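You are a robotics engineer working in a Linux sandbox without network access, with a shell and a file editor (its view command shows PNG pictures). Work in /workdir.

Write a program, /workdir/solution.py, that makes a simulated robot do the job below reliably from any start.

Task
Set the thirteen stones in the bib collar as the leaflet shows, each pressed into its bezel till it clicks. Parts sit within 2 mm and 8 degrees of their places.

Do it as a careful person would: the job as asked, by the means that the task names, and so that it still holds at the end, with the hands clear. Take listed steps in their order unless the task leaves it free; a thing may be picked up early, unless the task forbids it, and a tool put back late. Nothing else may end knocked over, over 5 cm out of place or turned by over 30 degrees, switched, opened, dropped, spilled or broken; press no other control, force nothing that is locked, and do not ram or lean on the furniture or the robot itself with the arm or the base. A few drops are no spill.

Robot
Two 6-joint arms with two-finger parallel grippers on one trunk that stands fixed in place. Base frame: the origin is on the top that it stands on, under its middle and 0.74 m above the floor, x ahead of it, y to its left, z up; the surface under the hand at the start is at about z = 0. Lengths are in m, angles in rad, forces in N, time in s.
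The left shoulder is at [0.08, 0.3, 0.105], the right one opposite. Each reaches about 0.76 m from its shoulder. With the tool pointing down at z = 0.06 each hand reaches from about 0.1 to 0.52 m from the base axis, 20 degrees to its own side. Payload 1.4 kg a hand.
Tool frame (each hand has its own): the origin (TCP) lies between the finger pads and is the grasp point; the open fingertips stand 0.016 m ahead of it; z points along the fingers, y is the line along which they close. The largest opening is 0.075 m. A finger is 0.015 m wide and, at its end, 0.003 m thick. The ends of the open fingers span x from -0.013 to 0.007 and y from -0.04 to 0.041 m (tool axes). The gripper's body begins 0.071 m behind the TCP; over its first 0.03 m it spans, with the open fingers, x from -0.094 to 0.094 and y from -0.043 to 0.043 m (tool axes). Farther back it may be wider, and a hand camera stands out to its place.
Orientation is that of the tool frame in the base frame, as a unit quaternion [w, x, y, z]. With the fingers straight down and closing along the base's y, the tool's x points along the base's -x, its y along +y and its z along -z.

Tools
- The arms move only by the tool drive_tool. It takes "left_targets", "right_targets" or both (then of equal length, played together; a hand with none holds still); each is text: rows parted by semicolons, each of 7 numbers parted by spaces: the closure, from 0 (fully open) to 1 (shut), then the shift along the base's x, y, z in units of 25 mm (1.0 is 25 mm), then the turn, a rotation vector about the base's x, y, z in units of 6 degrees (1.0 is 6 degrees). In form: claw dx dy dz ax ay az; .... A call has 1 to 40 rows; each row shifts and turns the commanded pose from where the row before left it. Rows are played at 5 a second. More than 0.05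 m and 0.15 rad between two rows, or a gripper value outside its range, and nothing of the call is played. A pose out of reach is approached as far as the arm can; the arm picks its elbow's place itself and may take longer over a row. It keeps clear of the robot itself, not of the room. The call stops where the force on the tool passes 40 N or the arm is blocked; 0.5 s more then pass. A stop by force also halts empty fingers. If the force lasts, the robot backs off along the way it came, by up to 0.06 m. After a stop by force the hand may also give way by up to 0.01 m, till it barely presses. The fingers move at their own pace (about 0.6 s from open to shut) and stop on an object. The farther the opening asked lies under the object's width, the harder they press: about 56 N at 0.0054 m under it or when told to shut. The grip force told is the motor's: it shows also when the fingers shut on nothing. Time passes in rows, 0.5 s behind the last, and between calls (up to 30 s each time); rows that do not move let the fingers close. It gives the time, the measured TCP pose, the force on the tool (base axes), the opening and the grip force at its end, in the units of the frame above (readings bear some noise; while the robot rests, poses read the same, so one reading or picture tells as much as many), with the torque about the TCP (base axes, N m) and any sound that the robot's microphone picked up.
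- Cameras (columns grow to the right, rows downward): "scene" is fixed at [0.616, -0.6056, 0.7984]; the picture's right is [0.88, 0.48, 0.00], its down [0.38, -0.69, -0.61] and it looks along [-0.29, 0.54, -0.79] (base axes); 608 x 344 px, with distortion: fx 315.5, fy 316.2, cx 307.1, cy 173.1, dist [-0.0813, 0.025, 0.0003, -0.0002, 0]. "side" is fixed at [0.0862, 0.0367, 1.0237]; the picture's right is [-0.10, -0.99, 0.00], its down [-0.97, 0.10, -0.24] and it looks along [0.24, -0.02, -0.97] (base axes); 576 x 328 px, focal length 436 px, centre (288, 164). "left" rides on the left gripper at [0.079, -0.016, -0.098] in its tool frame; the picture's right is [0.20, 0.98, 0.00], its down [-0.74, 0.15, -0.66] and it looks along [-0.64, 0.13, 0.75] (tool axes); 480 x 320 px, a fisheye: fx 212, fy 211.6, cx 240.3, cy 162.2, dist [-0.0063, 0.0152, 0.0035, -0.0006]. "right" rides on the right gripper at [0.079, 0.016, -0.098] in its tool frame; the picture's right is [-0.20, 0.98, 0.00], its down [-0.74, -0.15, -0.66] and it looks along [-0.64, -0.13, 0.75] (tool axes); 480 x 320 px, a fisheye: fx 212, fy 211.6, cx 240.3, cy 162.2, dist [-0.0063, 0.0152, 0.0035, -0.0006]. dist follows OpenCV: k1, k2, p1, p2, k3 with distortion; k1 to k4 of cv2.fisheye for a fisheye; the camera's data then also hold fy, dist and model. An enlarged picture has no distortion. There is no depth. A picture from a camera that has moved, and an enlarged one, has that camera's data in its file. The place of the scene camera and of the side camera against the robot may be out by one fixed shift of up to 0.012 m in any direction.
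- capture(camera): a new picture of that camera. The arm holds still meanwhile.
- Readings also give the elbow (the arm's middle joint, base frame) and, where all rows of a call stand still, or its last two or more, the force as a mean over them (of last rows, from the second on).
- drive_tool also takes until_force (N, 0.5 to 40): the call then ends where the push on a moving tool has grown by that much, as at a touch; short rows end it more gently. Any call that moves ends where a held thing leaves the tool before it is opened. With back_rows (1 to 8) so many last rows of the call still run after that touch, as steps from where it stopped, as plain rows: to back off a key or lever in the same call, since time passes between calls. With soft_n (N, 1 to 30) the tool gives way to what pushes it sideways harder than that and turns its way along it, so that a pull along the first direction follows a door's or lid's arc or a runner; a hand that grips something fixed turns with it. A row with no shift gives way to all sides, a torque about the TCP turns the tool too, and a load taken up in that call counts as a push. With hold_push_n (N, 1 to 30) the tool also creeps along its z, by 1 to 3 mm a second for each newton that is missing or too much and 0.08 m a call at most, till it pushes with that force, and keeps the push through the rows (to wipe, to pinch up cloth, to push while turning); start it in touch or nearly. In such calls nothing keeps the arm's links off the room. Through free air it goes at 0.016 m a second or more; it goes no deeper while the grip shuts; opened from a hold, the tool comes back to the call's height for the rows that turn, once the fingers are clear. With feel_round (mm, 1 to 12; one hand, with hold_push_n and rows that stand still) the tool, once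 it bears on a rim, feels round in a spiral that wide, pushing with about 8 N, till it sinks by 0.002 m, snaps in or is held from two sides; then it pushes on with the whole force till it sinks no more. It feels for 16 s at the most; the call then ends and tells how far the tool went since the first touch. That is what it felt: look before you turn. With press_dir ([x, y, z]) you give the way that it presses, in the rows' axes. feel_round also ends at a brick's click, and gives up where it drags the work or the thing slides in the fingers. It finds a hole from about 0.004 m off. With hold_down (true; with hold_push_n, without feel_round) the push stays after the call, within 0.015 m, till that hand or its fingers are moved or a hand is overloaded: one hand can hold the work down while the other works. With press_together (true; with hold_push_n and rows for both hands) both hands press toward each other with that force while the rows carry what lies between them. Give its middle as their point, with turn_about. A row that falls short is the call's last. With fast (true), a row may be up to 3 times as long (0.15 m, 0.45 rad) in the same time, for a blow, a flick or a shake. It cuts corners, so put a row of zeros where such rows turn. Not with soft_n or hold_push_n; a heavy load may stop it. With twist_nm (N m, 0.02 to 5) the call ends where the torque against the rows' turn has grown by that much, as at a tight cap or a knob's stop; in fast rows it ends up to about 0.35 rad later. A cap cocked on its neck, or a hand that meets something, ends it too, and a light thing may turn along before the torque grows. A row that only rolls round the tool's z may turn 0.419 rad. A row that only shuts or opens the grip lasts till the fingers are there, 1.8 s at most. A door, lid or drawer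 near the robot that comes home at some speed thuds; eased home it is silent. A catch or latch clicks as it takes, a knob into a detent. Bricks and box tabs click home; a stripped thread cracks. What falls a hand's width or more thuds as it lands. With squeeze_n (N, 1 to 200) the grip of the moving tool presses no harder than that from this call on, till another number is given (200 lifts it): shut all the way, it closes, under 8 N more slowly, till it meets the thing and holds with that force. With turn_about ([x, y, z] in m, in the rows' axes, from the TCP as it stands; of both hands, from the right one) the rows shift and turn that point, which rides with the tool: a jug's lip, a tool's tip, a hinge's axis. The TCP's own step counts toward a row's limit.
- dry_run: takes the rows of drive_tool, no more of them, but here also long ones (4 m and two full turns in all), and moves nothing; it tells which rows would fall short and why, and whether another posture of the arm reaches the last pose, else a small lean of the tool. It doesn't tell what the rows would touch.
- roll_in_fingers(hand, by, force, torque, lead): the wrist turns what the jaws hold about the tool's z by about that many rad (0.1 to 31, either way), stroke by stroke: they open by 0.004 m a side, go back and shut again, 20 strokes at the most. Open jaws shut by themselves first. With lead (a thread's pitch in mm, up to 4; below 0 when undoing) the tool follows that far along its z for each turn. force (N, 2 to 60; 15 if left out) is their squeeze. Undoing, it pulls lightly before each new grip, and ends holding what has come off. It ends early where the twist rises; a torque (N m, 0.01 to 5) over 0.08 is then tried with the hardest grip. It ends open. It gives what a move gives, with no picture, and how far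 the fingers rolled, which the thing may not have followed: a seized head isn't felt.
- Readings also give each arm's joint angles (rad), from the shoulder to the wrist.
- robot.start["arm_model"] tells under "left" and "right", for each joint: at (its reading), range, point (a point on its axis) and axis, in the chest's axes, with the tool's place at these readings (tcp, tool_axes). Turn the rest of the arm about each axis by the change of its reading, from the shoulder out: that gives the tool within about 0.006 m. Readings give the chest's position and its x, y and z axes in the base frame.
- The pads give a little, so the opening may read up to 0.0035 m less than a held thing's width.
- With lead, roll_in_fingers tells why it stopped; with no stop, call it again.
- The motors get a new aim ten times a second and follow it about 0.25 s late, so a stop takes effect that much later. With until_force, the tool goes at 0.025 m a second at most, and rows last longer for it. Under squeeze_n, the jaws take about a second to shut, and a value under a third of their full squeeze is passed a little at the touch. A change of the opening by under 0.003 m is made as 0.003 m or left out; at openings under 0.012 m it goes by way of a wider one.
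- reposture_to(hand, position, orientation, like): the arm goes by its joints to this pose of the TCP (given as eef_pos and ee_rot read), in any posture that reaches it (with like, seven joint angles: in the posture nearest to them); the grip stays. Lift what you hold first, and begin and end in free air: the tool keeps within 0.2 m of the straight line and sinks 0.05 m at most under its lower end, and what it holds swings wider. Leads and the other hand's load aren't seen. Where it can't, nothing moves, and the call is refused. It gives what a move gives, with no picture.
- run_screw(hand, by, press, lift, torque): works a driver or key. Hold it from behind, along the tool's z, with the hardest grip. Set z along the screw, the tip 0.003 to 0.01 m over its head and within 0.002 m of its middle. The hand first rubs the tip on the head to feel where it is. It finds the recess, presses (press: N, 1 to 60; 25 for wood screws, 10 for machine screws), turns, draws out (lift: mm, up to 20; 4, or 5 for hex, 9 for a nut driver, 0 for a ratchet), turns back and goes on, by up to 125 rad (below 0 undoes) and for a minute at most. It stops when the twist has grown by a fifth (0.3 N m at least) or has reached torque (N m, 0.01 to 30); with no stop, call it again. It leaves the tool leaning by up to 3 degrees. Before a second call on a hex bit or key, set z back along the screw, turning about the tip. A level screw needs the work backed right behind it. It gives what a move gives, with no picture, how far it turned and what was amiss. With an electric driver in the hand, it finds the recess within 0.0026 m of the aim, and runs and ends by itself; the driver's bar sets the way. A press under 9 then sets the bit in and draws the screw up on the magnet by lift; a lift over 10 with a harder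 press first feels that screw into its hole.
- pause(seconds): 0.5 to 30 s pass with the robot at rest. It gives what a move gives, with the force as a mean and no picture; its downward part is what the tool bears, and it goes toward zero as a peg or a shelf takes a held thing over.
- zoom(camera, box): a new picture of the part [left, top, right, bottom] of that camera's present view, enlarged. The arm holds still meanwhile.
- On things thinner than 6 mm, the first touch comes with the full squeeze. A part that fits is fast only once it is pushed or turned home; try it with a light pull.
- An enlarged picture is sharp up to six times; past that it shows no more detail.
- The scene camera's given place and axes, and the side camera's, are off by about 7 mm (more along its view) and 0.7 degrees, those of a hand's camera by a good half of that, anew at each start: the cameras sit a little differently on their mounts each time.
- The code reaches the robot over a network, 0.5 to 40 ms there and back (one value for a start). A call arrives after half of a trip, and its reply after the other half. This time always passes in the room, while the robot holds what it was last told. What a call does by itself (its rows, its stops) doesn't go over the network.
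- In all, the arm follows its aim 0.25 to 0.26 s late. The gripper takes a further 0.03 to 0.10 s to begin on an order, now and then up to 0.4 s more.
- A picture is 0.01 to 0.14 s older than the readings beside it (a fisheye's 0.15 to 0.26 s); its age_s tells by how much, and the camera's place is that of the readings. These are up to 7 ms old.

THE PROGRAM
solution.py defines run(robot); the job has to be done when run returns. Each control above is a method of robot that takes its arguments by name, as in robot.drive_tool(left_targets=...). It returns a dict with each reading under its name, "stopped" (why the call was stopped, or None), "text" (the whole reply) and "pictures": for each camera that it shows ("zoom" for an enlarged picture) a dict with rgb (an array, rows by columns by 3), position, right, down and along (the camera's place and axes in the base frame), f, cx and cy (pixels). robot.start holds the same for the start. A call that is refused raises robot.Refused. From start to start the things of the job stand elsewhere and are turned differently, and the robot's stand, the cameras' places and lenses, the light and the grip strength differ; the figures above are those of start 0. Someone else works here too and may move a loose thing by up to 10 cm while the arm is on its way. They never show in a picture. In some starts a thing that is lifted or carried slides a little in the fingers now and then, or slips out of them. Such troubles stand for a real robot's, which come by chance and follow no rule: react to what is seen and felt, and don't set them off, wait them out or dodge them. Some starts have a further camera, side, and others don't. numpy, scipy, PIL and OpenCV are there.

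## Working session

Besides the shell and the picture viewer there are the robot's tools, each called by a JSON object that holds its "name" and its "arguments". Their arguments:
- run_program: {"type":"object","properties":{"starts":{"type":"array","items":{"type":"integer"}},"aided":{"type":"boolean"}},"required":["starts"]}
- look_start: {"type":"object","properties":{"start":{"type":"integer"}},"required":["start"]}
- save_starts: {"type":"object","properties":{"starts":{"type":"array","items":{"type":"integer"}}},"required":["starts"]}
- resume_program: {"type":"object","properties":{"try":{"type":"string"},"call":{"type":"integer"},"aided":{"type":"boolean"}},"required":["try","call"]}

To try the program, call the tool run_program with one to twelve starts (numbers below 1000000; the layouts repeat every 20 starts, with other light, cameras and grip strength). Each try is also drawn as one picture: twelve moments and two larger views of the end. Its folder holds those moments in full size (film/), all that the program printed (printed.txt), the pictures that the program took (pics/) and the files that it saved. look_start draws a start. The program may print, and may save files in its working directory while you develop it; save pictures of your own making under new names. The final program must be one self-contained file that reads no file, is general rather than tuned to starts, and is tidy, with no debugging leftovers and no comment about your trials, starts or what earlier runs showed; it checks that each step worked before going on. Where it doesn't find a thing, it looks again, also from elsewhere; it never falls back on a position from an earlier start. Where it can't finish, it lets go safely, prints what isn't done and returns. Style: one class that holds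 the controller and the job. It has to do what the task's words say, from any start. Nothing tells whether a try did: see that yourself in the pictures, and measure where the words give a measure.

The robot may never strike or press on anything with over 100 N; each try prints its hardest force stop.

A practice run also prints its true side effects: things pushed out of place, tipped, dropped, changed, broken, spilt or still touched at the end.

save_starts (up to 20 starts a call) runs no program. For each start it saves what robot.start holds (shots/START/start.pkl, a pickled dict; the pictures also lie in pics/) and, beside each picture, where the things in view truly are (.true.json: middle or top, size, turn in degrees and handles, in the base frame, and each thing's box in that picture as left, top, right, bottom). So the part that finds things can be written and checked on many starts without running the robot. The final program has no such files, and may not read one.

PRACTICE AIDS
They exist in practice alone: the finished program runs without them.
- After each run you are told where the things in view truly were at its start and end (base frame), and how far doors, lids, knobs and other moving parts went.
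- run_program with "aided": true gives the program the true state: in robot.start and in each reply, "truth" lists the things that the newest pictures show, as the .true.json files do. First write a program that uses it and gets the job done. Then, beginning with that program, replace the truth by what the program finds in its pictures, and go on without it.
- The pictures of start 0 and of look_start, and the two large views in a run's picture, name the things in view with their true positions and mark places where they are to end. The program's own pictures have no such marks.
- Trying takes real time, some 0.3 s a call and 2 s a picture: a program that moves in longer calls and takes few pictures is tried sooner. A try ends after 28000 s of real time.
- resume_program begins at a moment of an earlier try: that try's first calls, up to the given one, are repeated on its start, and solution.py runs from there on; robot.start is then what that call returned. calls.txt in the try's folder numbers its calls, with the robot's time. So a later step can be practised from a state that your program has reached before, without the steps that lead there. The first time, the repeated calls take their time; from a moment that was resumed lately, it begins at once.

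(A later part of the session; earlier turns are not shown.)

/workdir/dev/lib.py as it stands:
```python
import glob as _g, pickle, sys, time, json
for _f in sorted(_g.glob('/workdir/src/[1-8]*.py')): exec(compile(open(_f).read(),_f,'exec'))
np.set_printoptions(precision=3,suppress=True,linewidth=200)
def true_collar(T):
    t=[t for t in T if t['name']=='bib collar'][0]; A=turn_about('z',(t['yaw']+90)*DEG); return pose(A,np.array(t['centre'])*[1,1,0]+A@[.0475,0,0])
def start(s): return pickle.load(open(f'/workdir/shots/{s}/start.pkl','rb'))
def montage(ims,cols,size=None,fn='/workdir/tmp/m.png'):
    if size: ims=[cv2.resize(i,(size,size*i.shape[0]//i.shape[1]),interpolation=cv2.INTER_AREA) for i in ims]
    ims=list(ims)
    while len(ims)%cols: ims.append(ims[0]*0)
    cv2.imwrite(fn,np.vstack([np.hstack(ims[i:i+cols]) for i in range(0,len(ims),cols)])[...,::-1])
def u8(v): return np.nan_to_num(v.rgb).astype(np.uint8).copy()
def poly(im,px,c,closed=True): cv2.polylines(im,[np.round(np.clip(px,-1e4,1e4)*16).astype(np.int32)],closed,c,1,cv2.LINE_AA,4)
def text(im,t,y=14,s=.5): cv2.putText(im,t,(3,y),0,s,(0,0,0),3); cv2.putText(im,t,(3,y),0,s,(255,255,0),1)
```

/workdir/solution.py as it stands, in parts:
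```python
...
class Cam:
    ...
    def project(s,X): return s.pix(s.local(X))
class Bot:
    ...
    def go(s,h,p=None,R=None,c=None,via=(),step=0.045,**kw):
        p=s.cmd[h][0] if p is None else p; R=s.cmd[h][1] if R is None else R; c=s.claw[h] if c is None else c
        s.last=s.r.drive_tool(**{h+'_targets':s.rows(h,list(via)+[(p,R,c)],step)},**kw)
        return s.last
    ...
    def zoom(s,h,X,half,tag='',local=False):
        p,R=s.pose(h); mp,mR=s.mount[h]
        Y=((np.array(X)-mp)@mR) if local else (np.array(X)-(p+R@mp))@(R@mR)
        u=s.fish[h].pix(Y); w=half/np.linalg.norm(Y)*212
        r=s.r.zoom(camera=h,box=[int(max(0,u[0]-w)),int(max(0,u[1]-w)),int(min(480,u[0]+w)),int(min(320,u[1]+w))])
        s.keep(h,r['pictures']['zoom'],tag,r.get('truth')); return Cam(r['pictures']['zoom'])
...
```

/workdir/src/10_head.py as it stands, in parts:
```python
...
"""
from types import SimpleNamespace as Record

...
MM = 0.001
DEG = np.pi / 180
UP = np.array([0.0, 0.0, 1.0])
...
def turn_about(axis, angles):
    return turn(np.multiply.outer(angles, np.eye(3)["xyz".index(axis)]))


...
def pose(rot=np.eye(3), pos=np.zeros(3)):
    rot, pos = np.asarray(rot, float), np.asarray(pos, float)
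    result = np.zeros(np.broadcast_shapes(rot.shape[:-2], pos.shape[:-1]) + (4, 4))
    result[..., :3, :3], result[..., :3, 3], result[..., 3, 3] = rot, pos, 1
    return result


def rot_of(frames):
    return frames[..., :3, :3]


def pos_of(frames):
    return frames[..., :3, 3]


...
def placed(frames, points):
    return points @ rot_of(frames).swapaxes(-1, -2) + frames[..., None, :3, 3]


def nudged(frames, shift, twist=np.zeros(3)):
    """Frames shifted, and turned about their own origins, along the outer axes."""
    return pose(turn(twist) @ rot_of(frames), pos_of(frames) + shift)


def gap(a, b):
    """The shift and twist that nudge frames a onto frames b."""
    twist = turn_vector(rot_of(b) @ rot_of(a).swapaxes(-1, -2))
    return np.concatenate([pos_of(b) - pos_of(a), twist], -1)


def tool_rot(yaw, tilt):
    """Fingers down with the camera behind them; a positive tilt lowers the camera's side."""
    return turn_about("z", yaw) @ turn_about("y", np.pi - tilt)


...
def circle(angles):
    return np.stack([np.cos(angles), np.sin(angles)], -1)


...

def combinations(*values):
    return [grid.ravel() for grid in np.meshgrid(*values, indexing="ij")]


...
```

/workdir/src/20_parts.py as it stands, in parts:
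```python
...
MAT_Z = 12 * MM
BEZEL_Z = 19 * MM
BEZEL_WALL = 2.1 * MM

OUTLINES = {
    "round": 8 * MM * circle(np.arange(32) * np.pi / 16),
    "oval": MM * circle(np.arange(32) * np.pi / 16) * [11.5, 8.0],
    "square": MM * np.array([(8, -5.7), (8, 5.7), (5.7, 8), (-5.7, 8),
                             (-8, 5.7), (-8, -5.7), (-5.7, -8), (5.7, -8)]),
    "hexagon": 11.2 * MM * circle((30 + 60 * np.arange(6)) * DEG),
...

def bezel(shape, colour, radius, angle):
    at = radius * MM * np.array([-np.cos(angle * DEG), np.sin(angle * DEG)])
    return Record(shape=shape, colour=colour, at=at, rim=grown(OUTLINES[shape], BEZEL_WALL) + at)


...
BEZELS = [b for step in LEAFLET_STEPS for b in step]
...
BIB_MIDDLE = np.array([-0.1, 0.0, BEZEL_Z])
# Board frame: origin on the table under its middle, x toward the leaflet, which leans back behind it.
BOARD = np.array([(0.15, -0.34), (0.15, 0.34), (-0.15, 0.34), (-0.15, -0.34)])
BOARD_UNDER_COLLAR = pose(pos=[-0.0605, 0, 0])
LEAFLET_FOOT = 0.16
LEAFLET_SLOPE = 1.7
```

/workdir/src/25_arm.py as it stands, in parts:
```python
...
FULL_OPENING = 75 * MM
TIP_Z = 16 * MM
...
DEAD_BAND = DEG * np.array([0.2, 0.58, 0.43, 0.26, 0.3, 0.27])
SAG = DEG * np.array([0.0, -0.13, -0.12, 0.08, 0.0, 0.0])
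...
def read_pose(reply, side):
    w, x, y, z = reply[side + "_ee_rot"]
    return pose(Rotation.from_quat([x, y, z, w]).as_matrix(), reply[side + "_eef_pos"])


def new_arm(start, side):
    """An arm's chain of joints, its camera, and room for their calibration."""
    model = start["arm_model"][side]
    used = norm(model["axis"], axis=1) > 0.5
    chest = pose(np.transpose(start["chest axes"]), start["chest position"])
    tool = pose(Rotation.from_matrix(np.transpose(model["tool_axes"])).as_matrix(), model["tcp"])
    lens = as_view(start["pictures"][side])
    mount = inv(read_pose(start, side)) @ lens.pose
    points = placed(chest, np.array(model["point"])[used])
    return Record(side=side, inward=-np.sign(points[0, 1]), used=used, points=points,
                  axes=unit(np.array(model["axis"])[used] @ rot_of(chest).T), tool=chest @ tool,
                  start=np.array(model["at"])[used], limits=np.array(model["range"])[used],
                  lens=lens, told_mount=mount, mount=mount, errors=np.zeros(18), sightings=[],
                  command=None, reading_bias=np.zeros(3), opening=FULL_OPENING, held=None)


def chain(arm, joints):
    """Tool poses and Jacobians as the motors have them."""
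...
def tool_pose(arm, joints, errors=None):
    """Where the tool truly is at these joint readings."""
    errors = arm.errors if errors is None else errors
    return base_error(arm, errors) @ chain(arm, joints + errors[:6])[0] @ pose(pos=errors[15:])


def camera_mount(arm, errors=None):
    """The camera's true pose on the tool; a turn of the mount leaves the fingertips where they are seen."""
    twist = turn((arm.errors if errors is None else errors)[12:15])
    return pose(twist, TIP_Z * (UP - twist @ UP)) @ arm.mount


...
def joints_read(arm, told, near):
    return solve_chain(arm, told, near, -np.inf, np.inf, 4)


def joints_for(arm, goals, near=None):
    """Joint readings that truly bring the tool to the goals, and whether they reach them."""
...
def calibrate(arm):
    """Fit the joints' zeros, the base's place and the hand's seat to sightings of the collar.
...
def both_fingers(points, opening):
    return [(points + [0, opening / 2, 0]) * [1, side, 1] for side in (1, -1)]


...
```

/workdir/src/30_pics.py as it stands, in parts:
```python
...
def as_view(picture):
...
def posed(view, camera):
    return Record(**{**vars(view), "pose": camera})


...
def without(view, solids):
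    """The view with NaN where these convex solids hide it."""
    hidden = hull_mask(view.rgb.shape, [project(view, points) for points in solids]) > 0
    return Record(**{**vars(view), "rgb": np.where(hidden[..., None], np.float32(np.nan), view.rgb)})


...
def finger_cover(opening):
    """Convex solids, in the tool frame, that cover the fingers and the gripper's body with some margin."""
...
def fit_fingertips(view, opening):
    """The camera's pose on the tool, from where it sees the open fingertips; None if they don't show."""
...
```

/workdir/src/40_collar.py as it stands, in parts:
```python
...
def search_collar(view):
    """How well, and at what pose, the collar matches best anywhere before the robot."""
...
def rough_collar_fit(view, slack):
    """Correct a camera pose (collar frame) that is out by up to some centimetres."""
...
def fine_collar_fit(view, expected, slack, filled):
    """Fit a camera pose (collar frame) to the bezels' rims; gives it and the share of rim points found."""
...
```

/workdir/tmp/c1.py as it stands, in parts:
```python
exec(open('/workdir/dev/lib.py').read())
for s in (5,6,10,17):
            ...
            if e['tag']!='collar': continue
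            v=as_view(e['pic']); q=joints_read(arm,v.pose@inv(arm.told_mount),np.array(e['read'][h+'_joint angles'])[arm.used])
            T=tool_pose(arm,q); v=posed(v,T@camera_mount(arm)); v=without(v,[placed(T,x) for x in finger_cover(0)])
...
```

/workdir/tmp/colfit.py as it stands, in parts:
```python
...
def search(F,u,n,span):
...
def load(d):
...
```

```bash
cd /workdir; cat > src/60_motion.py <<'E'


# ---------------------------------------------------------------- the controller and the job

class Setback(Exception):
    """A step did not work out; the job goes on from a fresh look."""


class StoneSetter:
    def __init__(self, robot):
        self.robot = robot
        self.arms = [new_arm(robot.start, side) for side in ("left", "right")]
        self.collar = self.board = None
        self.loose = []
        self.filled = set()
        self.note(robot.start)

    # ------------------------------------------------------------ moving

    def note(self, reply):
        for arm in self.arms:
            arm.reading = read_pose(reply, arm.side)
            arm.joints = joints_read(arm, nudged(arm.reading, arm.reading_bias),
                                     np.array(reply[arm.side + "_joint angles"])[arm.used])
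            arm.width = reply[arm.side + "_width"]

    def tool(self, arm):
        return tool_pose(arm, arm.joints)

    def ground(self, points, margin, ignored=None):
        """The height of whatever lies under the points, each thing taken as wider by a margin."""
        if self.board is None:
            return np.full(points.shape[:-1], 0.03)
        x, y, _ = np.moveaxis(placed(inv(self.board), points), -1, 0)
        heights = MAT_Z * ((np.abs(x) < BOARD[0] + margin) & (np.abs(y) < BOARD[1] + margin))
        leaflet = np.clip((x + margin - LEAFLET_FOOT) * LEAFLET_SLOPE, 0, LEAFLET_TOP)
        heights = np.maximum(heights, leaflet * (np.abs(y) < LEAFLET_REACH))
        x, y, _ = np.moveaxis(placed(inv(self.collar), points), -1, 0)
        heights = np.maximum(heights, BEZEL_Z * ((np.abs(x + 0.048) < 0.123) & (np.abs(y) < 0.093)))
        for stone in self.loose + [self.seated(b) for b in BEZELS if b.number in self.filled]:
            if stone is not ignored:
                near = norm(points[..., :2] - stone.pose[:2, 3], axis=-1) < RADII[stone.shape] + margin
                heights = np.maximum(heights, near * (stone.pose[2, 3] + STONE_HEIGHT / 2))
        return heights

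    def seated(self, b):
        return Record(shape=b.shape, colour=b.colour, pose=self.collar @ pose(pos=np.r_[b.at, SEATED_Z]))

    def clearance(self, tools, opening, margin=8 * MM):
        """How far the hand stays above everything at these poses."""
        points = placed(tools, hand_corners(opening))
        return (points[..., 2] - self.ground(points, margin)).min(-1)

    def rows(self, arm, path, openings):
        """Rows of drive_tool along a path of joint angles, and the command after each."""
        rows, commands = [], [arm.command]
        for goal, opening in zip(chain(arm, path)[0], np.broadcast_to(openings, len(path))):
            step = gap(commands[-1], goal)
            count = int(max(norm(step[:3]) / 0.048, norm(step[3:]) / 0.145)) + 1
            step /= count
            for _ in range(count):
                commands.append(nudged(commands[-1], step[:3], step[3:]))
                numbers = np.r_[1 - opening / FULL_OPENING, step[:3] / 0.025, step[3:] / (6 * DEG)]
                rows.append(" ".join("%.5f" % n for n in numbers))
        return rows, commands[1:]

    def drive(self, arm, path, openings=None):
        """Command a path of joint angles; gives what was heard on the way."""
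        openings = arm.opening if openings is None else openings
        rows, commands = self.rows(arm, path, openings)
        arm.opening, heard = np.ravel(openings)[-1], ""
        for first in range(0, len(rows), 40):
            reply = self.robot.drive_tool(**{arm.side + "_targets": ";".join(rows[first:first + 40])})
            self.note(reply)
            heard += str(reply.get("heard", ""))
            short = re.search(r"as far as the arm can: row (\d+)", reply["text"])
            if reply["stopped"] or short:
                arm.command = arm.reading if reply["stopped"] else commands[first + int(short[1]) - 1]
                arm.in_step = False
                raise Setback(reply["stopped"] or "the %s arm fell short" % arm.side)
        arm.command = commands[-1]
        return heard

    def take_up_command(self, arm):
        """Make the command that the robot holds a known one again, in free air."""
        goal = nudged(arm.reading, 0.01 * UP)
        x, y, z, w = Rotation.from_matrix(rot_of(goal)).as_quat()
        self.note(self.robot.reposture_to(hand=arm.side, position=pos_of(goal).tolist(), orientation=[w, x, y, z]))
        arm.command, arm.in_step = goal, True

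    def line(self, arm, joints, goal, pace=12 * MM):
        """Joint angles along an eased straight line to a tool pose."""
        start = tool_pose(arm, joints)
        step = gap(start, goal)
        shares = eased(int(max(norm(step[:3]) / pace, norm(step[3:]) / 0.1)) + 2)[:, None]
        return joints_for(arm, nudged(start, shares * step[:3], shares * step[3:]), np.tile(joints, (len(shares), 1)))[0]

    def route(self, arm, start, goal):
        """Joint angles up from one posture, across above everything, and down to another."""
        ends = np.array([start, goal])
        tools = tool_pose(arm, ends)
        enough = min(0.025, self.clearance(tools, FULL_OPENING).min() - 3 * MM)
        for rise in np.arange(0, 0.2, 0.025):
            lifts = np.clip(tools[:, 2, 3].min() + rise - tools[:, 2, 3], 0, None)
            tops = joints_for(arm, nudged(tools, np.outer(lifts, UP)), ends)[0] if rise else ends
            across = tool_pose(arm, np.linspace(*tops, 24))
            short = norm(pos_of(across[0] - across[-1])) < 0.02
            if self.clearance(across, FULL_OPENING).min() > (enough if short else 0.025):
                break
        corners = [start, *tops, goal] if rise else ends
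        legs = []
        for a, b in zip(corners, corners[1:]):
            steps = gap(*np.split(tool_pose(arm, np.linspace(a, b, 9)[np.r_[0:8, 1:9]]), 2))
            count = max(norm(steps[:, :3], axis=1).sum() / 0.033, norm(steps[:, 3:], axis=1).sum() / 0.1)
            if count > 0.02:
                legs.append(a + np.outer(eased(int(count) + 2), b - a))
        return np.vstack(legs + [goal])

    def follow(self, arm, path, openings=None):
        """Drive a path, leading each joint by its friction so that it comes to rest where the path ends."""
        lead, leads = np.zeros(6), []
        for step in np.diff(np.vstack([arm.joints, path]), axis=0):
            lead = np.clip(lead + step / (0.12 * DEG), -1, 1)
            leads.append(lead)
        commands = path + SAG + DEAD_BAND * leads
        if np.ndim(openings):
            openings = np.r_[openings, openings[-1]]
        return self.drive(arm, np.vstack([commands, commands[-1]]), openings)

    def glide(self, arm, goal, opening=None):
        return self.follow(arm, self.line(arm, arm.joints, goal), opening)

    def travel(self, arm, goal, opening=None):
        for other in self.arms:
            if other is not arm:
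                self.park(other)
        self.follow(arm, self.route(arm, arm.joints, goal), opening)

    def park(self, arm):
        bearing = -35 * DEG * arm.inward
        place = np.r_[arm.points[0, :2] + 0.24 * circle(bearing), 0.17]
        if norm(pos_of(self.tool(arm)) - place) > 0.05:
            self.follow(arm, self.route(arm, arm.joints, joints_for(arm, pose(tool_rot(bearing, 0.0), place))[0]))

    def passable(self, arm, postures):
        """Ask the robot whether the arm can go through these postures without meeting itself."""
        path = np.vstack([self.route(arm, a, b) for a, b in zip([arm.joints, *postures], postures)])
        path = path[np.unique(np.linspace(0, len(path) - 1, 40).astype(int))]
        commands = chain(arm, path + SAG)[0]
        steps = gap(np.concatenate([arm.command[None], commands[:-1]]), commands) / np.repeat([0.025, 6 * DEG], 3)
        rows = ";".join(" ".join("%.4f" % n for n in (0.5, *step)) for step in steps)
        return "fall short" not in self.robot.dry_run(**{arm.side + "_targets": rows})["text"]
E
cat > src/65_look.py <<'E'

    # ------------------------------------------------------------ looking

    def picture(self, arm, target, radius):
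        """An enlarged picture of a ball round the target, without the hand, posed by the calibration."""
        camera = self.tool(arm) @ camera_mount(arm)
        middle = project(posed(arm.lens, camera), target)
        half = np.clip(arm.lens.focal[0] * np.arctan(radius / norm(target - pos_of(camera))), 40, 150)
        middle = np.clip(middle, half, arm.lens.rgb.shape[1::-1] - half)
        box = np.r_[middle - half, middle + half].astype(int).tolist()
        view = as_view(self.robot.zoom(camera=arm.side, box=box)["pictures"]["zoom"])
        told = view.pose @ inv(arm.told_mount)
        arm.reading_bias = pos_of(told) - pos_of(arm.reading)
        arm.joints = joints_read(arm, told, arm.joints)
        return posed(view, self.tool(arm) @ camera_mount(arm))

    def look(self, arm, target, radius):
        view = self.picture(arm, target, radius)
        return without(view, [placed(self.tool(arm), solid) for solid in finger_cover(arm.width)])

    def vantages(self, arm, target, spot, tilts, room=0.02):
        """Postures, and their tilts, that have the target at a spot in the tool frame."""
        outward = target - arm.points[0]
        yaw, tilt = combinations(np.arctan2(outward[1], outward[0]) + DEG * np.arange(-180, 180, 15), DEG * np.array(tilts))
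        rots = tool_rot(yaw, tilt)
        tools = pose(rots, target - rots @ spot)
        joints, reached = joints_for(arm, tools)
        usable = reached & (self.clearance(tools, FULL_OPENING) > room) & (crowding(arm, tools) < 1)
        return joints[usable], tools[usable], tilt[usable]

    def go_to_best(self, arm, postures, costs, opening):
        """Travel to the cheapest posture that the robot accepts; says whether there was one."""
        costs = np.array(costs, float)
        for _ in range(min(5, len(costs))):
            goal = postures[costs.argmin()]
            if self.passable(arm, [goal]):
                self.travel(arm, goal, opening)
                return True
            costs += 10 * np.exp(-(norm(postures - goal, axis=1) / 0.6)**2)
        return False

    # ------------------------------------------------------------ calibrating

    def find_fingertips(self, arm):
        """Learn where the camera sits from its own open fingertips, against changing backgrounds."""
        found = []
        for attempt in range(10):
            place = np.r_[arm.points[0, :2] + (0.23 + 0.03 * (attempt % 3)) * circle(0.15 * attempt * arm.inward), 0.13]
            self.travel(arm, joints_for(arm, pose(tool_rot(0.15 * attempt * arm.inward, 0.0), place))[0], FULL_OPENING)
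            view = self.picture(arm, placed(self.tool(arm), TIP_Z * UP[None])[0], 0.058)
            mount = fit_fingertips(posed(view, arm.told_mount), arm.width)
            if mount is not None:
                agreeing = [m for m in found if norm(pos_of(m - mount)) < 1 * MM]
                if agreeing:
                    arm.mount = (mount + agreeing[0]) / 2
                    return
                found.append(mount)
        raise Setback("the %s camera does not see its fingertips" % arm.side)

    def find_collar(self):
        """Look for the collar with the fixed cameras, then with the hands from several places."""
        for arm in self.arms:
            self.park(arm)
        views = (as_view(self.robot.capture(camera=name)["pictures"][name])
                 for name in ("scene", "side") if name in self.robot.start["pictures"])
        best = (0.0, None)
        for view in itertools.chain(views, self.overviews()):
            best = max(best, search_collar(view), key=lambda found: found[0])
            if best[0] > 0.6:
                break
        if best[0] < 0.4:
            raise Setback("the collar is nowhere to be seen")
        self.collar = best[1]

    def overviews(self):
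        for bearing, arm in itertools.product((45 * DEG, 15 * DEG, 70 * DEG), self.arms):
            place = np.r_[arm.points[0, :2] + 0.25 * circle(bearing * arm.inward), 0.2]
            self.travel(arm, joints_for(arm, pose(tool_rot(bearing * arm.inward, 0.0), place))[0], FULL_OPENING)
            view = as_view(self.robot.capture(camera=arm.side)["pictures"][arm.side])
            yield posed(view, self.tool(arm) @ camera_mount(arm))

    def camera_over_collar(self, view, slack, rough):
        """The camera's pose in the collar's frame, or None if the bezels don't show well."""
        view = posed(view, inv(self.collar) @ view.pose)
        begun = rough_collar_fit(view, slack) if rough else view
        camera, share = fine_collar_fit(begun, view.pose, slack, self.filled)
        return camera if share > 0.55 else None

    def calibrate_arm(self, arm):
        """Sight the collar from postures as unlike each other as can be."""
        middle = placed(self.collar, BIB_MIDDLE[None])[0]
        options = [self.vantages(arm, middle, np.array(spot), range(-20, 31, 10), 0.045)[0]
                   for spot in ((0.04, 0, 0.085), (0.03, 0, 0.13), (0.0, 0, 0.1))]
        postures, tried = np.vstack(options), []
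        while len(arm.sightings) < 7 and len(tried) < 14 and len(postures):
            if arm.sightings:
                costs = -norm((postures[:, None] - tried) * [2, 2, 2, 1, 1, 0.7], axis=2).min(1)
            else:
                costs = np.abs(postures[:, 5]) + 3 * tool_pose(arm, postures)[:, 2, 2]
                costs += sum(2.0 * (norm(postures - old, axis=1) < 0.5) for old in tried)
            if not self.go_to_best(arm, postures, costs, 0.0):
                break
            tried.append(arm.joints)
            camera = self.camera_over_collar(self.look(arm, middle, 0.085), np.repeat([0.03, 0.07], 3), True)
            if camera is not None:
                arm.sightings.append((arm.joints, self.collar @ camera))
                misses = calibrate(arm)
                if misses.max() > 4 and len(misses) > 3:
                    del arm.sightings[misses.argmax()]
                    calibrate(arm)
        if len(arm.sightings) < 3:
            raise Setback("the %s arm could not be calibrated on the collar" % arm.side)

    def prepare(self):
        for arm in self.arms:
            self.take_up_command(arm)
        for arm in self.arms:
            self.find_fingertips(arm)
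        self.find_collar()
        self.board = self.collar @ BOARD_UNDER_COLLAR
        for arm in self.arms:
            self.calibrate_arm(arm)
E
python3 - <<'E'
s=open('/workdir/src/10_head.py').read()
s=s.replace('from types import','import itertools\nimport re\nfrom types import')
s=s.replace('''def combinations(''','''def eased(count):
    return 0.5 - 0.5 * np.cos(np.arange(1, count + 1) * np.pi / count)


def combinations(''')
open('/workdir/src/10_head.py','w').write(s)
s=open('/workdir/src/20_parts.py').read()
s=s.replace("BOARD = np.array([(0.15, -0.34), (0.15, 0.34), (-0.15, 0.34), (-0.15, -0.34)])","BOARD = np.array([0.15, 0.34])")
s=s.replace("LEAFLET_SLOPE = 1.7","LEAFLET_SLOPE = 1.7\nLEAFLET_TOP = 0.275\nLEAFLET_REACH = 0.28")
s=s.replace("BEZEL_WALL = 2.1 * MM\n","BEZEL_WALL = 2.1 * MM\nSTONE_HEIGHT = 12 * MM\nSEATED_Z = 21 * MM\n")
s=s.replace("\n\n\ndef bezel(","\nRADII = {shape: norm(outline, axis=1).max() for shape, outline in OUTLINES.items()}\n\n\ndef bezel(")
open('/workdir/src/20_parts.py','w').write(s)
s=open('/workdir/src/25_arm.py').read()
s=s.replace("command=None, reading_bias","command=None, in_step=False, reading_bias")
s+='''

def hand_corners(opening):
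    """A few points that outline the underside of the hand."""
    finger_line = MM * np.array([(6, 3, 16), (-5, 3, 16), (-42, 12, -23), (-70, 20, -37), (-100, 22, -44)])
    body = [(x, y, z) for x, z, half in ((15, -62, 55), (-45, -62, 55), (-105, -62, 55), (-110, -130, 30),
                                         (85, -92, 30), (96, -109, 30)) for y in (-half, half)]
    return np.vstack(both_fingers(finger_line, opening) + [TIP_Z * UP, MM * np.array(body)])


def crowding(arm, tools):
    """Above one where the hand would come too near the arm's own column."""
    points = placed(tools, hand_corners(FULL_OPENING))
    return 0.055 / norm(points[..., :2] - arm.points[0, :2], axis=-1).min(-1)
'''
open('/workdir/src/25_arm.py','w').write(s)
E
cat > dev/build.py <<'E'
import glob,sys
parts=sorted(glob.glob('/workdir/src/[1-8]*.py'))
tail=sys.argv[1:] or ['/workdir/src/90_run.py']
open('/workdir/solution.py','w').write(''.join(open(f).read() for f in parts+tail))
compile(open('/workdir/solution.py').read(),'solution.py','exec')
E
python3 - <<'E'
s=open('/workdir/dev/lib.py').read()
s=s.replace("for _f in sorted(_g.glob('/workdir/src/[1-8]*.py')): exec(compile(open(_f).read(),_f,'exec'))","open('/workdir/tmp/all.py','w').write(''.join(open(_f).read() for _f in sorted(_g.glob('/workdir/src/[1-8]*.py')))); exec(compile(open('/workdir/tmp/all.py').read(),'/workdir/tmp/all.py','exec'))")
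open('/workdir/dev/lib.py','w').write(s)
E
cat > dev/log.py <<'E'


import pickle, time, sys, traceback
np.set_printoptions(precision=2, suppress=True, linewidth=200)
def true_collar(T):
    t = [t for t in T if t['name'] == 'bib collar'][0]; A = turn_about('z', (t['yaw'] + 90) * DEG)
    return pose(A, np.array(t['centre']) * [1, 1, 0] + A @ [.0475, 0, 0])
class Spy:
    def __init__(s, robot): s.r = robot; s.start = robot.start; s.Refused = robot.Refused; s.last = robot.start; s.n = {}; s.clock = 0; s.calls = 0
    def __getattr__(s, k):
        f = getattr(s.r, k)
        def g(**kw):
            s.last = f(**kw); s.n[k] = s.n.get(k, 0) + 1; s.clock = s.last.get('clock', s.clock); s.calls += 1
            if s.last.get('stopped') or ' short' in s.last['text']:
                print('   !', k, s.last.get('stopped'), [str(v)[:150] for kk, v in s.last.items() if 'short' in kk or 'reach' in kk])
            return s.last
        return g
class Logged(StoneSetter):
    def __init__(s, robot):
        s.log = []; s.errs = []; s.tag = ''; super().__init__(Spy(robot))
    def picture(s, arm, target, radius):
        v = super().picture(arm, target, radius)
        f = sys._getframe(1); names = []
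        while f and len(names) < 4: names.append(f.f_code.co_name); f = f.f_back
        e = dict(h=arm.side, tag=s.tag, by=names, view=Record(**{**vars(v), 'rgb': v.rgb.astype(np.uint8)}), tool=s.tool(arm), joints=arm.joints, width=arm.width,
                 truth=s.robot.last.get('truth'), target=target, collar=s.collar, board=s.board, filled=set(s.filled), clock=s.robot.clock, call=s.robot.calls,
                 held=pickle.loads(pickle.dumps(arm.held)), bias=arm.reading_bias)
        with open('log.pkl', 'ab') as fh: pickle.dump(e, fh)
        return v
    def follow(s, arm, path, openings=None):
        r = super().follow(arm, path, openings)
        s.errs.append((arm.side, len(path), np.degrees(arm.joints - path[-1]), np.degrees(path[-1] - path[max(len(path) - 4, 0)]), gap(tool_pose(arm, path[-1]), s.tool(arm))))
        return r
    def dump(s):
        pickle.dump(dict(errs=s.errs, arms=[Record(**{**vars(a), 'lens': None}) for a in s.arms], collar=s.collar, board=s.board), open('state.pkl', 'wb'))
        print('calls', s.robot.n, 'clock', s.robot.clock)
E
cat > dev/d1.py <<'E'
def run(robot):
    j = Logged(robot); t0 = time.time()
    try:
        for arm in j.arms: j.take_up_command(arm)
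        for arm in j.arms: j.find_fingertips(arm)
        j.find_collar(); C = true_collar(robot.start['truth']); print('collar err', gap(C, j.collar) * [1000, 1000, 1000, 57, 57, 57])
        j.collar = C; j.board = C @ BOARD_UNDER_COLLAR
        for arm in j.arms:
            j.calibrate_arm(arm)
            print(arm.side, len(arm.sightings), calibrate(arm), np.degrees(arm.errors[:6]), arm.errors[6:9] * 1000, np.degrees(arm.errors[9:15]), arm.errors[15:] * 1000)
        print('t', j.robot.clock, time.time() - t0)
        # touch test
        arm = j.arms[1]; j.tag = 'touch'
        P = placed(C, np.array([[-0.03, -0.02, MAT_Z]]))[0]
        for tilt in (0, 20):
            R = tool_rot(np.arctan2(P[1] + .3, P[0] - .06) - 1.2, tilt * DEG); G = lambda z: pose(R, P + z * UP - R @ [0.006 * (tilt > 0), 0, TIP_Z])
            j.travel(arm, joints_for(arm, G(.02))[0], 0.0); zs = []
            for z in (8, 4, 2, 0, -2, -4, -7):
                j.glide(arm, G(z * MM)); zs.append(placed(j.tool(arm), np.array([[.006 * (tilt > 0), 0, TIP_Z]]))[0, 2] * 1000 - 12)
            cam = j.camera_over_collar(j.look(arm, placed(C, np.array([[-.07, -.02, .019]]))[0], .07), np.repeat([.005, .02], 3), False)
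            print('touch', tilt, np.array(zs), 'by pnp', None if cam is None else placed(C @ cam @ inv(camera_mount(arm)), np.array([[.006 * (tilt > 0), 0, TIP_Z]]))[0, 2] * 1000 - 12)
            j.glide(arm, G(.04))
    except Exception: traceback.print_exc(file=sys.stdout)
    j.dump()
E
python3 dev/build.py dev/log.py dev/d1.py; cat > tmp/sc.py <<'E'
exec(open('/workdir/dev/lib.py').read())
for s in range(20):
    st=start(s); T=json.load(open(f'/workdir/shots/{s}/pics/000_scene.true.json'))['things']; C=true_collar(T); out=[]
    for n in ('scene','side'):
        if n in st['pictures']:
            t=time.time(); m,c=search_collar(as_view(st['pictures'][n])); out.append('%s %.2f %s %.1fs'%(n,m,(gap(C,c)*[1000,1000,1,1,1,57])[[0,1,5]].round(0),time.time()-t))
    print(s,out)
E
python3 tmp/sc.py
```

```text
0 ['scene 0.52 [-148.  617.  169.] 0.2s', 'side 0.80 [-6.  3.  0.] 0.1s']
1 ['scene 0.76 [-9. -1.  0.] 0.2s', 'side 0.45 [ -9. -19.   0.] 0.2s']
2 ['scene 0.75 [2. 0. 0.] 0.2s', 'side 0.74 [-7. -6.  0.] 0.1s']
3 ['scene 0.47 [-90. 178. -45.] 0.2s', 'side 0.74 [ 3. -9.  0.] 0.2s']
4 ['scene 0.74 [ 5. 38.  0.] 0.2s', 'side 0.65 [ 8. -4.  0.] 0.2s']
5 ['scene 0.78 [ 3. -4.  0.] 0.2s', 'side 0.48 [  6. -19.   0.] 0.2s']
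6 ['scene 0.80 [ -0. -22.   0.] 0.2s', 'side 0.46 [-440.  331.  164.] 0.2s']
7 ['scene 0.73 [9. 5. 0.] 0.2s', 'side 0.55 [18. -7.  0.] 0.2s']
8 ['scene 0.50 [-285. -203.  -45.] 0.2s', 'side 0.76 [ 3. -3.  0.] 0.1s']
9 ['scene 0.75 [12. -7.  0.] 0.2s', 'side 0.49 [-274. -307.  -35.] 0.2s']
10 ['scene 0.78 [15.  5.  0.] 0.2s', 'side 0.47 [ -80. -182.   80.] 0.2s']
11 ['scene 0.73 [12. -7.  0.] 0.2s', 'side 0.80 [-3. -1.  0.] 0.2s']
12 ['scene 0.48 [ -54. -193.   50.] 0.2s', 'side 0.80 [ 9. -3.  0.] 0.2s']
13 ['scene 0.53 [-45. -76. -75.] 0.2s', 'side 0.79 [-0. -9.  0.] 0.2s']
14 ['scene 0.79 [-10.   4.   0.] 0.2s', 'side 0.51 [-26. 561. 169.] 0.2s']
15 ['scene 0.48 [-291. -188.  -50.] 0.2s', 'side 0.78 [ 3. -3.  0.] 0.2s']
16 ['scene 0.77 [6. 9. 0.] 0.2s', 'side 0.81 [6. 6. 0.] 0.2s']
17 ['scene 0.51 [-33. -79. -75.] 0.2s', 'side 0.82 [-0. -9.  0.] 0.2s']
18 ['scene 0.83 [-3. -9.  0.] 0.2s', 'side 0.48 [-184.  481. -149.] 0.2s']
19 ['scene 0.67 [20. -5.  0.] 0.2s', 'side 0.70 [ 17. -11.   0.] 0.1s']
```

{"name": "run_program", "arguments": {"starts": [0,4,6,19], "aided": true}}

```text
start 0: the program ran to its end; ended at 148 s after 83 calls; force stops 0; side effects: none; picture: runs/013_start0/film.png
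truly, at the start (base frame, m): teal round stone middle [0.339, 0.033, 0.018], turned 84.0 degrees; teal round stone middle [0.47, 0.092, 0.018], turned -165.0 degrees; teal round stone middle [0.403, -0.281, 0.018], turned -62.0 degrees; teal round stone middle [0.306, 0.18, 0.018], turned 71.0 degrees; red round stone middle [0.46, -0.436, 0.018], turned 40.0 degrees; red round stone middle [0.486, -0.327, 0.018], turned 35.0 degrees; yellow round stone middle [0.4, 0.078, 0.018], turned -85.0 degrees; purple hexagon stone middle [0.309, -0.419, 0.018], turned -68.0 degrees; green drop stone middle [0.2, -0.154, 0.006], turned -64.0 degrees; white oval stone middle [0.405, 0.184, 0.018], turned 110.0 degrees; white oval stone middle [0.199, 0.064, 0.006], turned 153.0 degrees; blue square stone middle [0.392, -0.434, 0.018], turned -70.0 degrees; blue square stone middle [0.197, -0.214, 0.006], turned 62.0 degrees; beige project board middle [0.365, -0.12, 0.009], turned -90.0 degrees; bib collar middle [0.378, -0.12, 0.015], turned -90.0 degrees; leaflet middle [0.633, -0.123, 0.133], turned -90.0 degrees
truly, at the end (base frame, m): teal round stone middle [0.339, 0.033, 0.018], turned 84.0 degrees; teal round stone middle [0.47, 0.092, 0.018], turned -165.0 degrees; teal round stone middle [0.403, -0.281, 0.018], turned -62.0 degrees; teal round stone middle [0.306, 0.18, 0.018], turned 71.0 degrees; red round stone middle [0.46, -0.436, 0.018], turned 40.0 degrees; red round stone middle [0.486, -0.327, 0.018], turned 35.0 degrees; yellow round stone middle [0.4, 0.078, 0.018], turned -85.0 degrees; purple hexagon stone middle [0.309, -0.419, 0.018], turned -68.0 degrees; green drop stone middle [0.2, -0.154, 0.006], turned -64.0 degrees; white oval stone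 middle [0.405, 0.184, 0.018], turned 110.0 degrees; white oval stone middle [0.199, 0.064, 0.006], turned 153.0 degrees; blue square stone middle [0.392, -0.434, 0.018], turned -70.0 degrees; blue square stone middle [0.197, -0.214, 0.006], turned 62.0 degrees; beige project board middle [0.365, -0.12, 0.009], turned -90.0 degrees; bib collar middle [0.378, -0.12, 0.015], turned -90.0 degrees; leaflet middle [0.633, -0.123, 0.133], turned -90.0 degrees
collar err [-12.5   0.    0.    0.    0.    0. ]
left 7 [1.86 0.69 0.52 0.86 0.56 0.89 0.36] [ 0.01  0.22  0.19 -1.82  1.33  3.56] [-9.38  0.57  2.01] [ 0.67 -0.61 -0.28 -0.07  0.05 -0.04] [ 1.5   1.14 -0.87]
   ! dry_run None ['row 12, 13, 14 (row 12: the arm would meet the other arm; short by 0.01 m and 0.035 rad; no clear posture reaches the last pose from here; it does wit']
right 7 [0.6  1.43 1.35 0.7  0.87 1.1  0.99] [ 0.01  0.25  0.78 -2.13  1.47 -2.09] [-6.26  2.13  1.48] [-0.29 -0.59  0.27  0.12  0.19 -0.03] [ 0.55  0.77 -2.75]
t 122.6 146.5096595287323
touch 0 [9.11 5.93 3.33 2.13 0.97 0.88 0.67] by pnp 1.8044887981770632
touch 20 [8.14 4.63 2.96 1.06 0.97 0.87 0.69] by pnp 1.9309108160693071
calls {'reposture_to': 2, 'drive_tool': 44, 'zoom': 21, 'capture': 1, 'dry_run': 15} clock 148.3

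start 4: the program ran to its end; ended at 9 s after 8 calls; force stops 1, the hardest at 40 N; side effects: none; picture: runs/013_start4/film.png
truly, at the start (base frame, m): teal round stone middle [0.356, -0.003, 0.018], turned 40.0 degrees; teal round stone middle [0.29, -0.021, 0.018], turned -87.0 degrees; teal round stone middle [0.395, 0.033, 0.018], turned -50.0 degrees; teal round stone middle [0.129, 0.023, 0.018], turned 129.0 degrees; red round stone middle [0.658, -0.195, 0.018], turned 117.0 degrees; red round stone middle [0.59, -0.163, 0.018], turned -103.0 degrees; yellow round stone middle [0.397, 0.076, 0.018], turned -142.0 degrees; purple hexagon stone middle [0.506, -0.318, 0.018], turned 100.0 degrees; green drop stone middle [0.214, -0.066, 0.018], turned 102.0 degrees; white oval stone middle [0.22, 0.155, 0.018], turned 73.0 degrees; white oval stone middle [0.129, 0.085, 0.018], turned 116.0 degrees; blue square stone middle [0.596, -0.284, 0.018], turned -81.0 degrees; blue square stone middle [0.315, -0.215, 0.018], turned -1.0 degrees; bib collar middle [0.423, -0.1, 0.015], turned -45.0 degrees; beige project board middle [0.414, -0.11, 0.009], turned -45.0 degrees; leaflet middle [0.593, 0.084, 0.133], turned -45.0 degrees
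truly, at the end (base frame, m): teal round stone middle [0.356, -0.003, 0.018], turned 40.0 degrees; teal round stone middle [0.29, -0.021, 0.018], turned -87.0 degrees; teal round stone middle [0.395, 0.033, 0.018], turned -50.0 degrees; teal round stone middle [0.129, 0.023, 0.018], turned 129.0 degrees; red round stone middle [0.658, -0.195, 0.018], turned 117.0 degrees; red round stone middle [0.59, -0.163, 0.018], turned -103.0 degrees; yellow round stone middle [0.397, 0.076, 0.018], turned -142.0 degrees; purple hexagon stone middle [0.506, -0.318, 0.018], turned 100.0 degrees; green drop stone middle [0.214, -0.066, 0.018], turned 102.0 degrees; white oval stone middle [0.22, 0.155, 0.018], turned 73.0 degrees; white oval stone middle [0.129, 0.085, 0.018], turned 116.0 degrees; blue square stone middle [0.596, -0.284, 0.018], turned -81.0 degrees; blue square stone middle [0.315, -0.215, 0.018], turned -1.0 degrees; bib collar middle [0.423, -0.1, 0.015], turned -45.0 degrees; beige project board middle [0.414, -0.11, 0.009], turned -45.0 degrees; leaflet middle [0.593, 0.084, 0.133], turned -45.0 degrees
   ! drive_tool stopped in row 7 (left hand): the force on the tool passed its limit at 40 N (the readings are from after the stop); the commanded pose is now the measured one []
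Traceback (most recent call last):
  File "solution.py", line 879, in run
    for arm in j.arms: j.find_fingertips(arm)
                       ~~~~~~~~~~~~~~~~~^^^^^
  File "solution.py", line 765, in find_fingertips
    self.travel(arm, joints_for(arm, pose(tool_rot(0.15 * attempt * arm.inward, 0.0), place))[0], FULL_OPENING)
    ~~~~~~~~~~~^^^^^^^^^^^^^^^^^^^^^^^^^^^^^^^^^^^^^^^^^^^^^^^^^^^^^^^^^^^^^^^^^^^^^^^^^^^^^^^^^^^^^^^^^^^^^^^^
  File "solution.py", line 700, in travel
    self.park(other)
    ~~~~~~~~~^^^^^^^
  File "solution.py", line 707, in park
    self.follow(arm, self.route(arm, arm.joints, joints_for(arm, pose(tool_rot(bearing, 0.0), place))[0]))
    ~~~~~~~~~~~^^^^^^^^^^^^^^^^^^^^^^^^^^^^^^^^^^^^^^^^^^^^^^^^^^^^^^^^^^^^^^^^^^^^^^^^^^^^^^^^^^^^^^^^^^^
  File "solution.py", line 869, in follow
    r = super().follow(arm, path, openings)
  File "solution.py", line 692, in follow
    return self.drive(arm, np.vstack([commands, commands[-1]]), openings)
           ~~~~~~~~~~^^^^^^^^^^^^^^^^^^^^^^^^^^^^^^^^^^^^^^^^^^^^^^^^^^^^
  File "solution.py", line 644, in drive
    raise Setback(reply["stopped"] or "the %s arm fell short" % arm.side)
<run_path>.Setback: stopped in row 7 (left hand): the force on the tool passed its limit at 40 N (the readings are from after the stop); the commanded pose is now the measured one
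calls {'reposture_to': 2, 'drive_tool': 4, 'zoom': 2} clock 8.9

start 6: the program ran to its end; ended at 70 s after 44 calls; force stops 0; side effects: none; picture: runs/013_start6/film.png
truly, at the start (base frame, m): teal round stone middle [0.326, 0.152, 0.018], turned 108.0 degrees; teal round stone middle [0.452, 0.167, 0.018], turned 102.0 degrees; teal round stone middle [0.455, -0.185, 0.018], turned 48.0 degrees; teal round stone middle [0.195, 0.151, 0.006], turned -75.0 degrees; red round stone middle [0.428, -0.327, 0.018], turned -8.0 degrees; red round stone middle [0.429, -0.242, 0.018], turned -158.0 degrees; yellow round stone middle [0.437, 0.133, 0.018], turned 180.0 degrees; purple hexagon stone middle [0.191, -0.192, 0.006], turned 39.0 degrees; green drop stone middle [0.312, 0.334, 0.006], turned 5.0 degrees; white oval stone middle [0.438, 0.259, 0.018], turned 127.0 degrees; white oval stone middle [0.276, 0.102, 0.018], turned 99.0 degrees; blue square stone middle [0.363, -0.382, 0.006], turned -147.0 degrees; blue square stone middle [0.194, -0.153, 0.006], turned 99.0 degrees; beige project board middle [0.365, -0.02, 0.009], turned -90.0 degrees; bib collar middle [0.378, -0.02, 0.015], turned -90.0 degrees; leaflet middle [0.631, -0.061, 0.133], turned -92.0 degrees
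truly, at the end (base frame, m): teal round stone middle [0.326, 0.152, 0.018], turned 108.0 degrees; teal round stone middle [0.452, 0.167, 0.018], turned 102.0 degrees; teal round stone middle [0.455, -0.185, 0.018], turned 48.0 degrees; teal round stone middle [0.195, 0.151, 0.006], turned -75.0 degrees; red round stone middle [0.428, -0.327, 0.018], turned -8.0 degrees; red round stone middle [0.429, -0.242, 0.018], turned -158.0 degrees; yellow round stone middle [0.437, 0.133, 0.018], turned 180.0 degrees; purple hexagon stone middle [0.191, -0.192, 0.006], turned 39.0 degrees; green drop stone middle [0.312, 0.334, 0.006], turned 5.0 degrees; white oval stone middle [0.438, 0.259, 0.018], turned 127.0 degrees; white oval stone middle [0.276, 0.102, 0.018], turned 99.0 degrees; blue square stone middle [0.363, -0.382, 0.006], turned -147.0 degrees; blue square stone middle [0.194, -0.153, 0.006], turned 99.0 degrees; bib collar middle [0.378, -0.02, 0.015], turned -90.0 degrees; beige project board middle [0.365, -0.02, 0.009], turned -90.0 degrees; leaflet middle [0.631, -0.061, 0.133], turned -92.0 degrees
collar err [ -0.5 -22.    0.    0.    0.    0. ]
left 7 [0.94 0.57 0.75 0.97 0.67 1.31 1.08] [ 0.02  0.15  0.95  2.33  1.6  -0.5 ] [13.29 -0.86 -2.03] [ 0.36 -0.92 -0.51 -0.19 -0.13  0.  ] [ 2.04  0.24 -1.99]
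   ! dry_run None ['row 13, 14, 15, 16, 17 (row 13: the arm would meet the other arm; short by 0.035 m and 0.087 rad; no clear posture reaches the last pose from here; it']
   ! dry_run None ['row 15, 16, 17 (row 15: the arm would meet the other arm; short by 0.021 m and 0.07 rad; no clear posture reaches the last pose from here; it does wit']
   ! dry_run None ['row 13, 14, 15, 16 (row 13: the arm would meet the other arm; short by 0.019 m and 0.0 rad; no clear posture reaches the last pose from here; it does ']
   ! dry_run None ['row 21, 22, 23, 24, 25, 26, 27, 28 (row 21: the arm would meet the other arm; short by 0.016 m and 0.087 rad; no clear posture reaches the last pose f']
   ! dry_run None ['row 12, 13, 14, 15, 16 (row 12: the arm would meet the other arm; short by 0.005 m and 0.017 rad; no clear posture reaches the last pose from here)']
Traceback (most recent call last):
  File "solution.py", line 883, in run
    j.calibrate_arm(arm)
    ~~~~~~~~~~~~~~~^^^^^
  File "solution.py", line 828, in calibrate_arm
    raise Setback("the %s arm could not be calibrated on the collar" % arm.side)
<run_path>.Setback: the right arm could not be calibrated on the collar
calls {'reposture_to': 2, 'drive_tool': 17, 'zoom': 12, 'capture': 1, 'dry_run': 12} clock 70.1

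start 19: the program ran to its end; ended at 146 s after 82 calls; force stops 0; side effects: none; picture: runs/013_start19/film.png
truly, at the start (base frame, m): teal round stone middle [0.319, 0.048, 0.018], turned -112.0 degrees; teal round stone middle [0.42, 0.09, 0.018], turned 157.0 degrees; teal round stone middle [0.386, -0.188, 0.018], turned 40.0 degrees; teal round stone middle [0.19, 0.226, 0.018], turned 147.0 degrees; red round stone middle [0.414, -0.329, 0.018], turned 130.0 degrees; red round stone middle [0.38, -0.252, 0.018], turned 68.0 degrees; yellow round stone middle [0.445, 0.124, 0.018], turned 32.0 degrees; purple hexagon stone middle [0.217, -0.316, 0.018], turned 165.0 degrees; green drop stone middle [0.176, -0.078, 0.018], turned -156.0 degrees; white oval stone middle [0.429, 0.196, 0.018], turned 145.0 degrees; white oval stone middle [0.14, 0.106, 0.006], turned -174.0 degrees; blue square stone middle [0.366, -0.378, 0.018], turned 26.0 degrees; blue square stone middle [0.217, -0.19, 0.018], turned -171.0 degrees; beige project board middle [0.315, -0.07, 0.009], turned -90.0 degrees; bib collar middle [0.328, -0.07, 0.015], turned -90.0 degrees; leaflet middle [0.575, -0.046, 0.133], turned -89.0 degrees
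truly, at the end (base frame, m): teal round stone middle [0.319, 0.048, 0.018], turned -112.0 degrees; teal round stone middle [0.42, 0.09, 0.018], turned 157.0 degrees; teal round stone middle [0.386, -0.188, 0.018], turned 40.0 degrees; teal round stone middle [0.19, 0.226, 0.018], turned 147.0 degrees; red round stone middle [0.414, -0.329, 0.018], turned 130.0 degrees; red round stone middle [0.38, -0.252, 0.018], turned 69.0 degrees; yellow round stone middle [0.445, 0.124, 0.018], turned 32.0 degrees; purple hexagon stone middle [0.217, -0.316, 0.018], turned 165.0 degrees; green drop stone middle [0.176, -0.078, 0.018], turned -155.0 degrees; white oval stone middle [0.429, 0.196, 0.018], turned 145.0 degrees; white oval stone middle [0.14, 0.106, 0.006], turned -174.0 degrees; blue square stone middle [0.366, -0.378, 0.018], turned 26.0 degrees; blue square stone middle [0.217, -0.19, 0.018], turned -171.0 degrees; beige project board middle [0.315, -0.07, 0.009], turned -90.0 degrees; bib collar middle [0.328, -0.07, 0.015], turned -90.0 degrees; leaflet middle [0.575, -0.046, 0.133], turned -89.0 degrees
collar err [19.5 -5.   0.   0.   0.   0. ]
left 7 [1.09 0.48 0.3  0.35 0.49 0.45 0.88] [-0.03  0.37  0.23 -2.44 -2.74  0.53] [-9.84  5.61  2.8 ] [ 0.74 -0.8   1.06  0.16  0.1   0.  ] [ 1.76 -0.98 -0.18]
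   ! dry_run None ['row 12, 13, 14, 15, 16 (row 12: the arm would meet the other arm; short by 0.012 m and 0.035 rad; no clear posture reaches the last pose from here; it']
right 7 [0.52 0.98 0.69 1.09 0.7  0.68 0.53] [-0.01  0.46  1.08 -0.18 -1.85  2.21] [ 3.69 -3.27 -0.67] [-0.56 -1.09 -0.43  0.07 -0.3   0.03] [ 0.82 -0.81 -3.73]
t 114.0 135.32502794265747
touch 0 [8.22 5.15 1.68 1.65 1.39 1.44 1.48] by pnp 1.6155029775807748
touch 20 [8.52 4.95 2.36 0.88 0.89 0.79 0.58] by pnp 1.7643605741021027
calls {'reposture_to': 2, 'drive_tool': 44, 'zoom': 20, 'capture': 1, 'dry_run': 15} clock 146.2
```

```bash
cd /workdir; ls runs/013_start4/film | head -20; python3 - <<'E'
import cv2,glob,numpy as np
f=sorted(glob.glob('/workdir/runs/013_start4/film/*'))
a=[cv2.imread(x) for x in (f[0],f[-1])]; print([x.shape for x in a],f[-1])
b=[cv2.imread('/workdir/shots/4/pics/000_%s.png'%n) for n in('side','left')]
r=lambda i:cv2.resize(i,(640,380))
cv2.imwrite('/workdir/tmp/m.png',np.vstack([np.hstack([r(x) for x in a]),np.hstack([r(x) for x in b])]))
E
```

```text
00_0s.png
01_0s.png
02_0s.png
03_5s.png
04_5s.png
05_5s.png
06_5s.png
07_5s.png
08_5s.png
09_9s.png
10_9s.png
11_9s.png
[(400, 640, 3), (400, 640, 3)] /workdir/runs/013_start4/film/11_9s.png
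```

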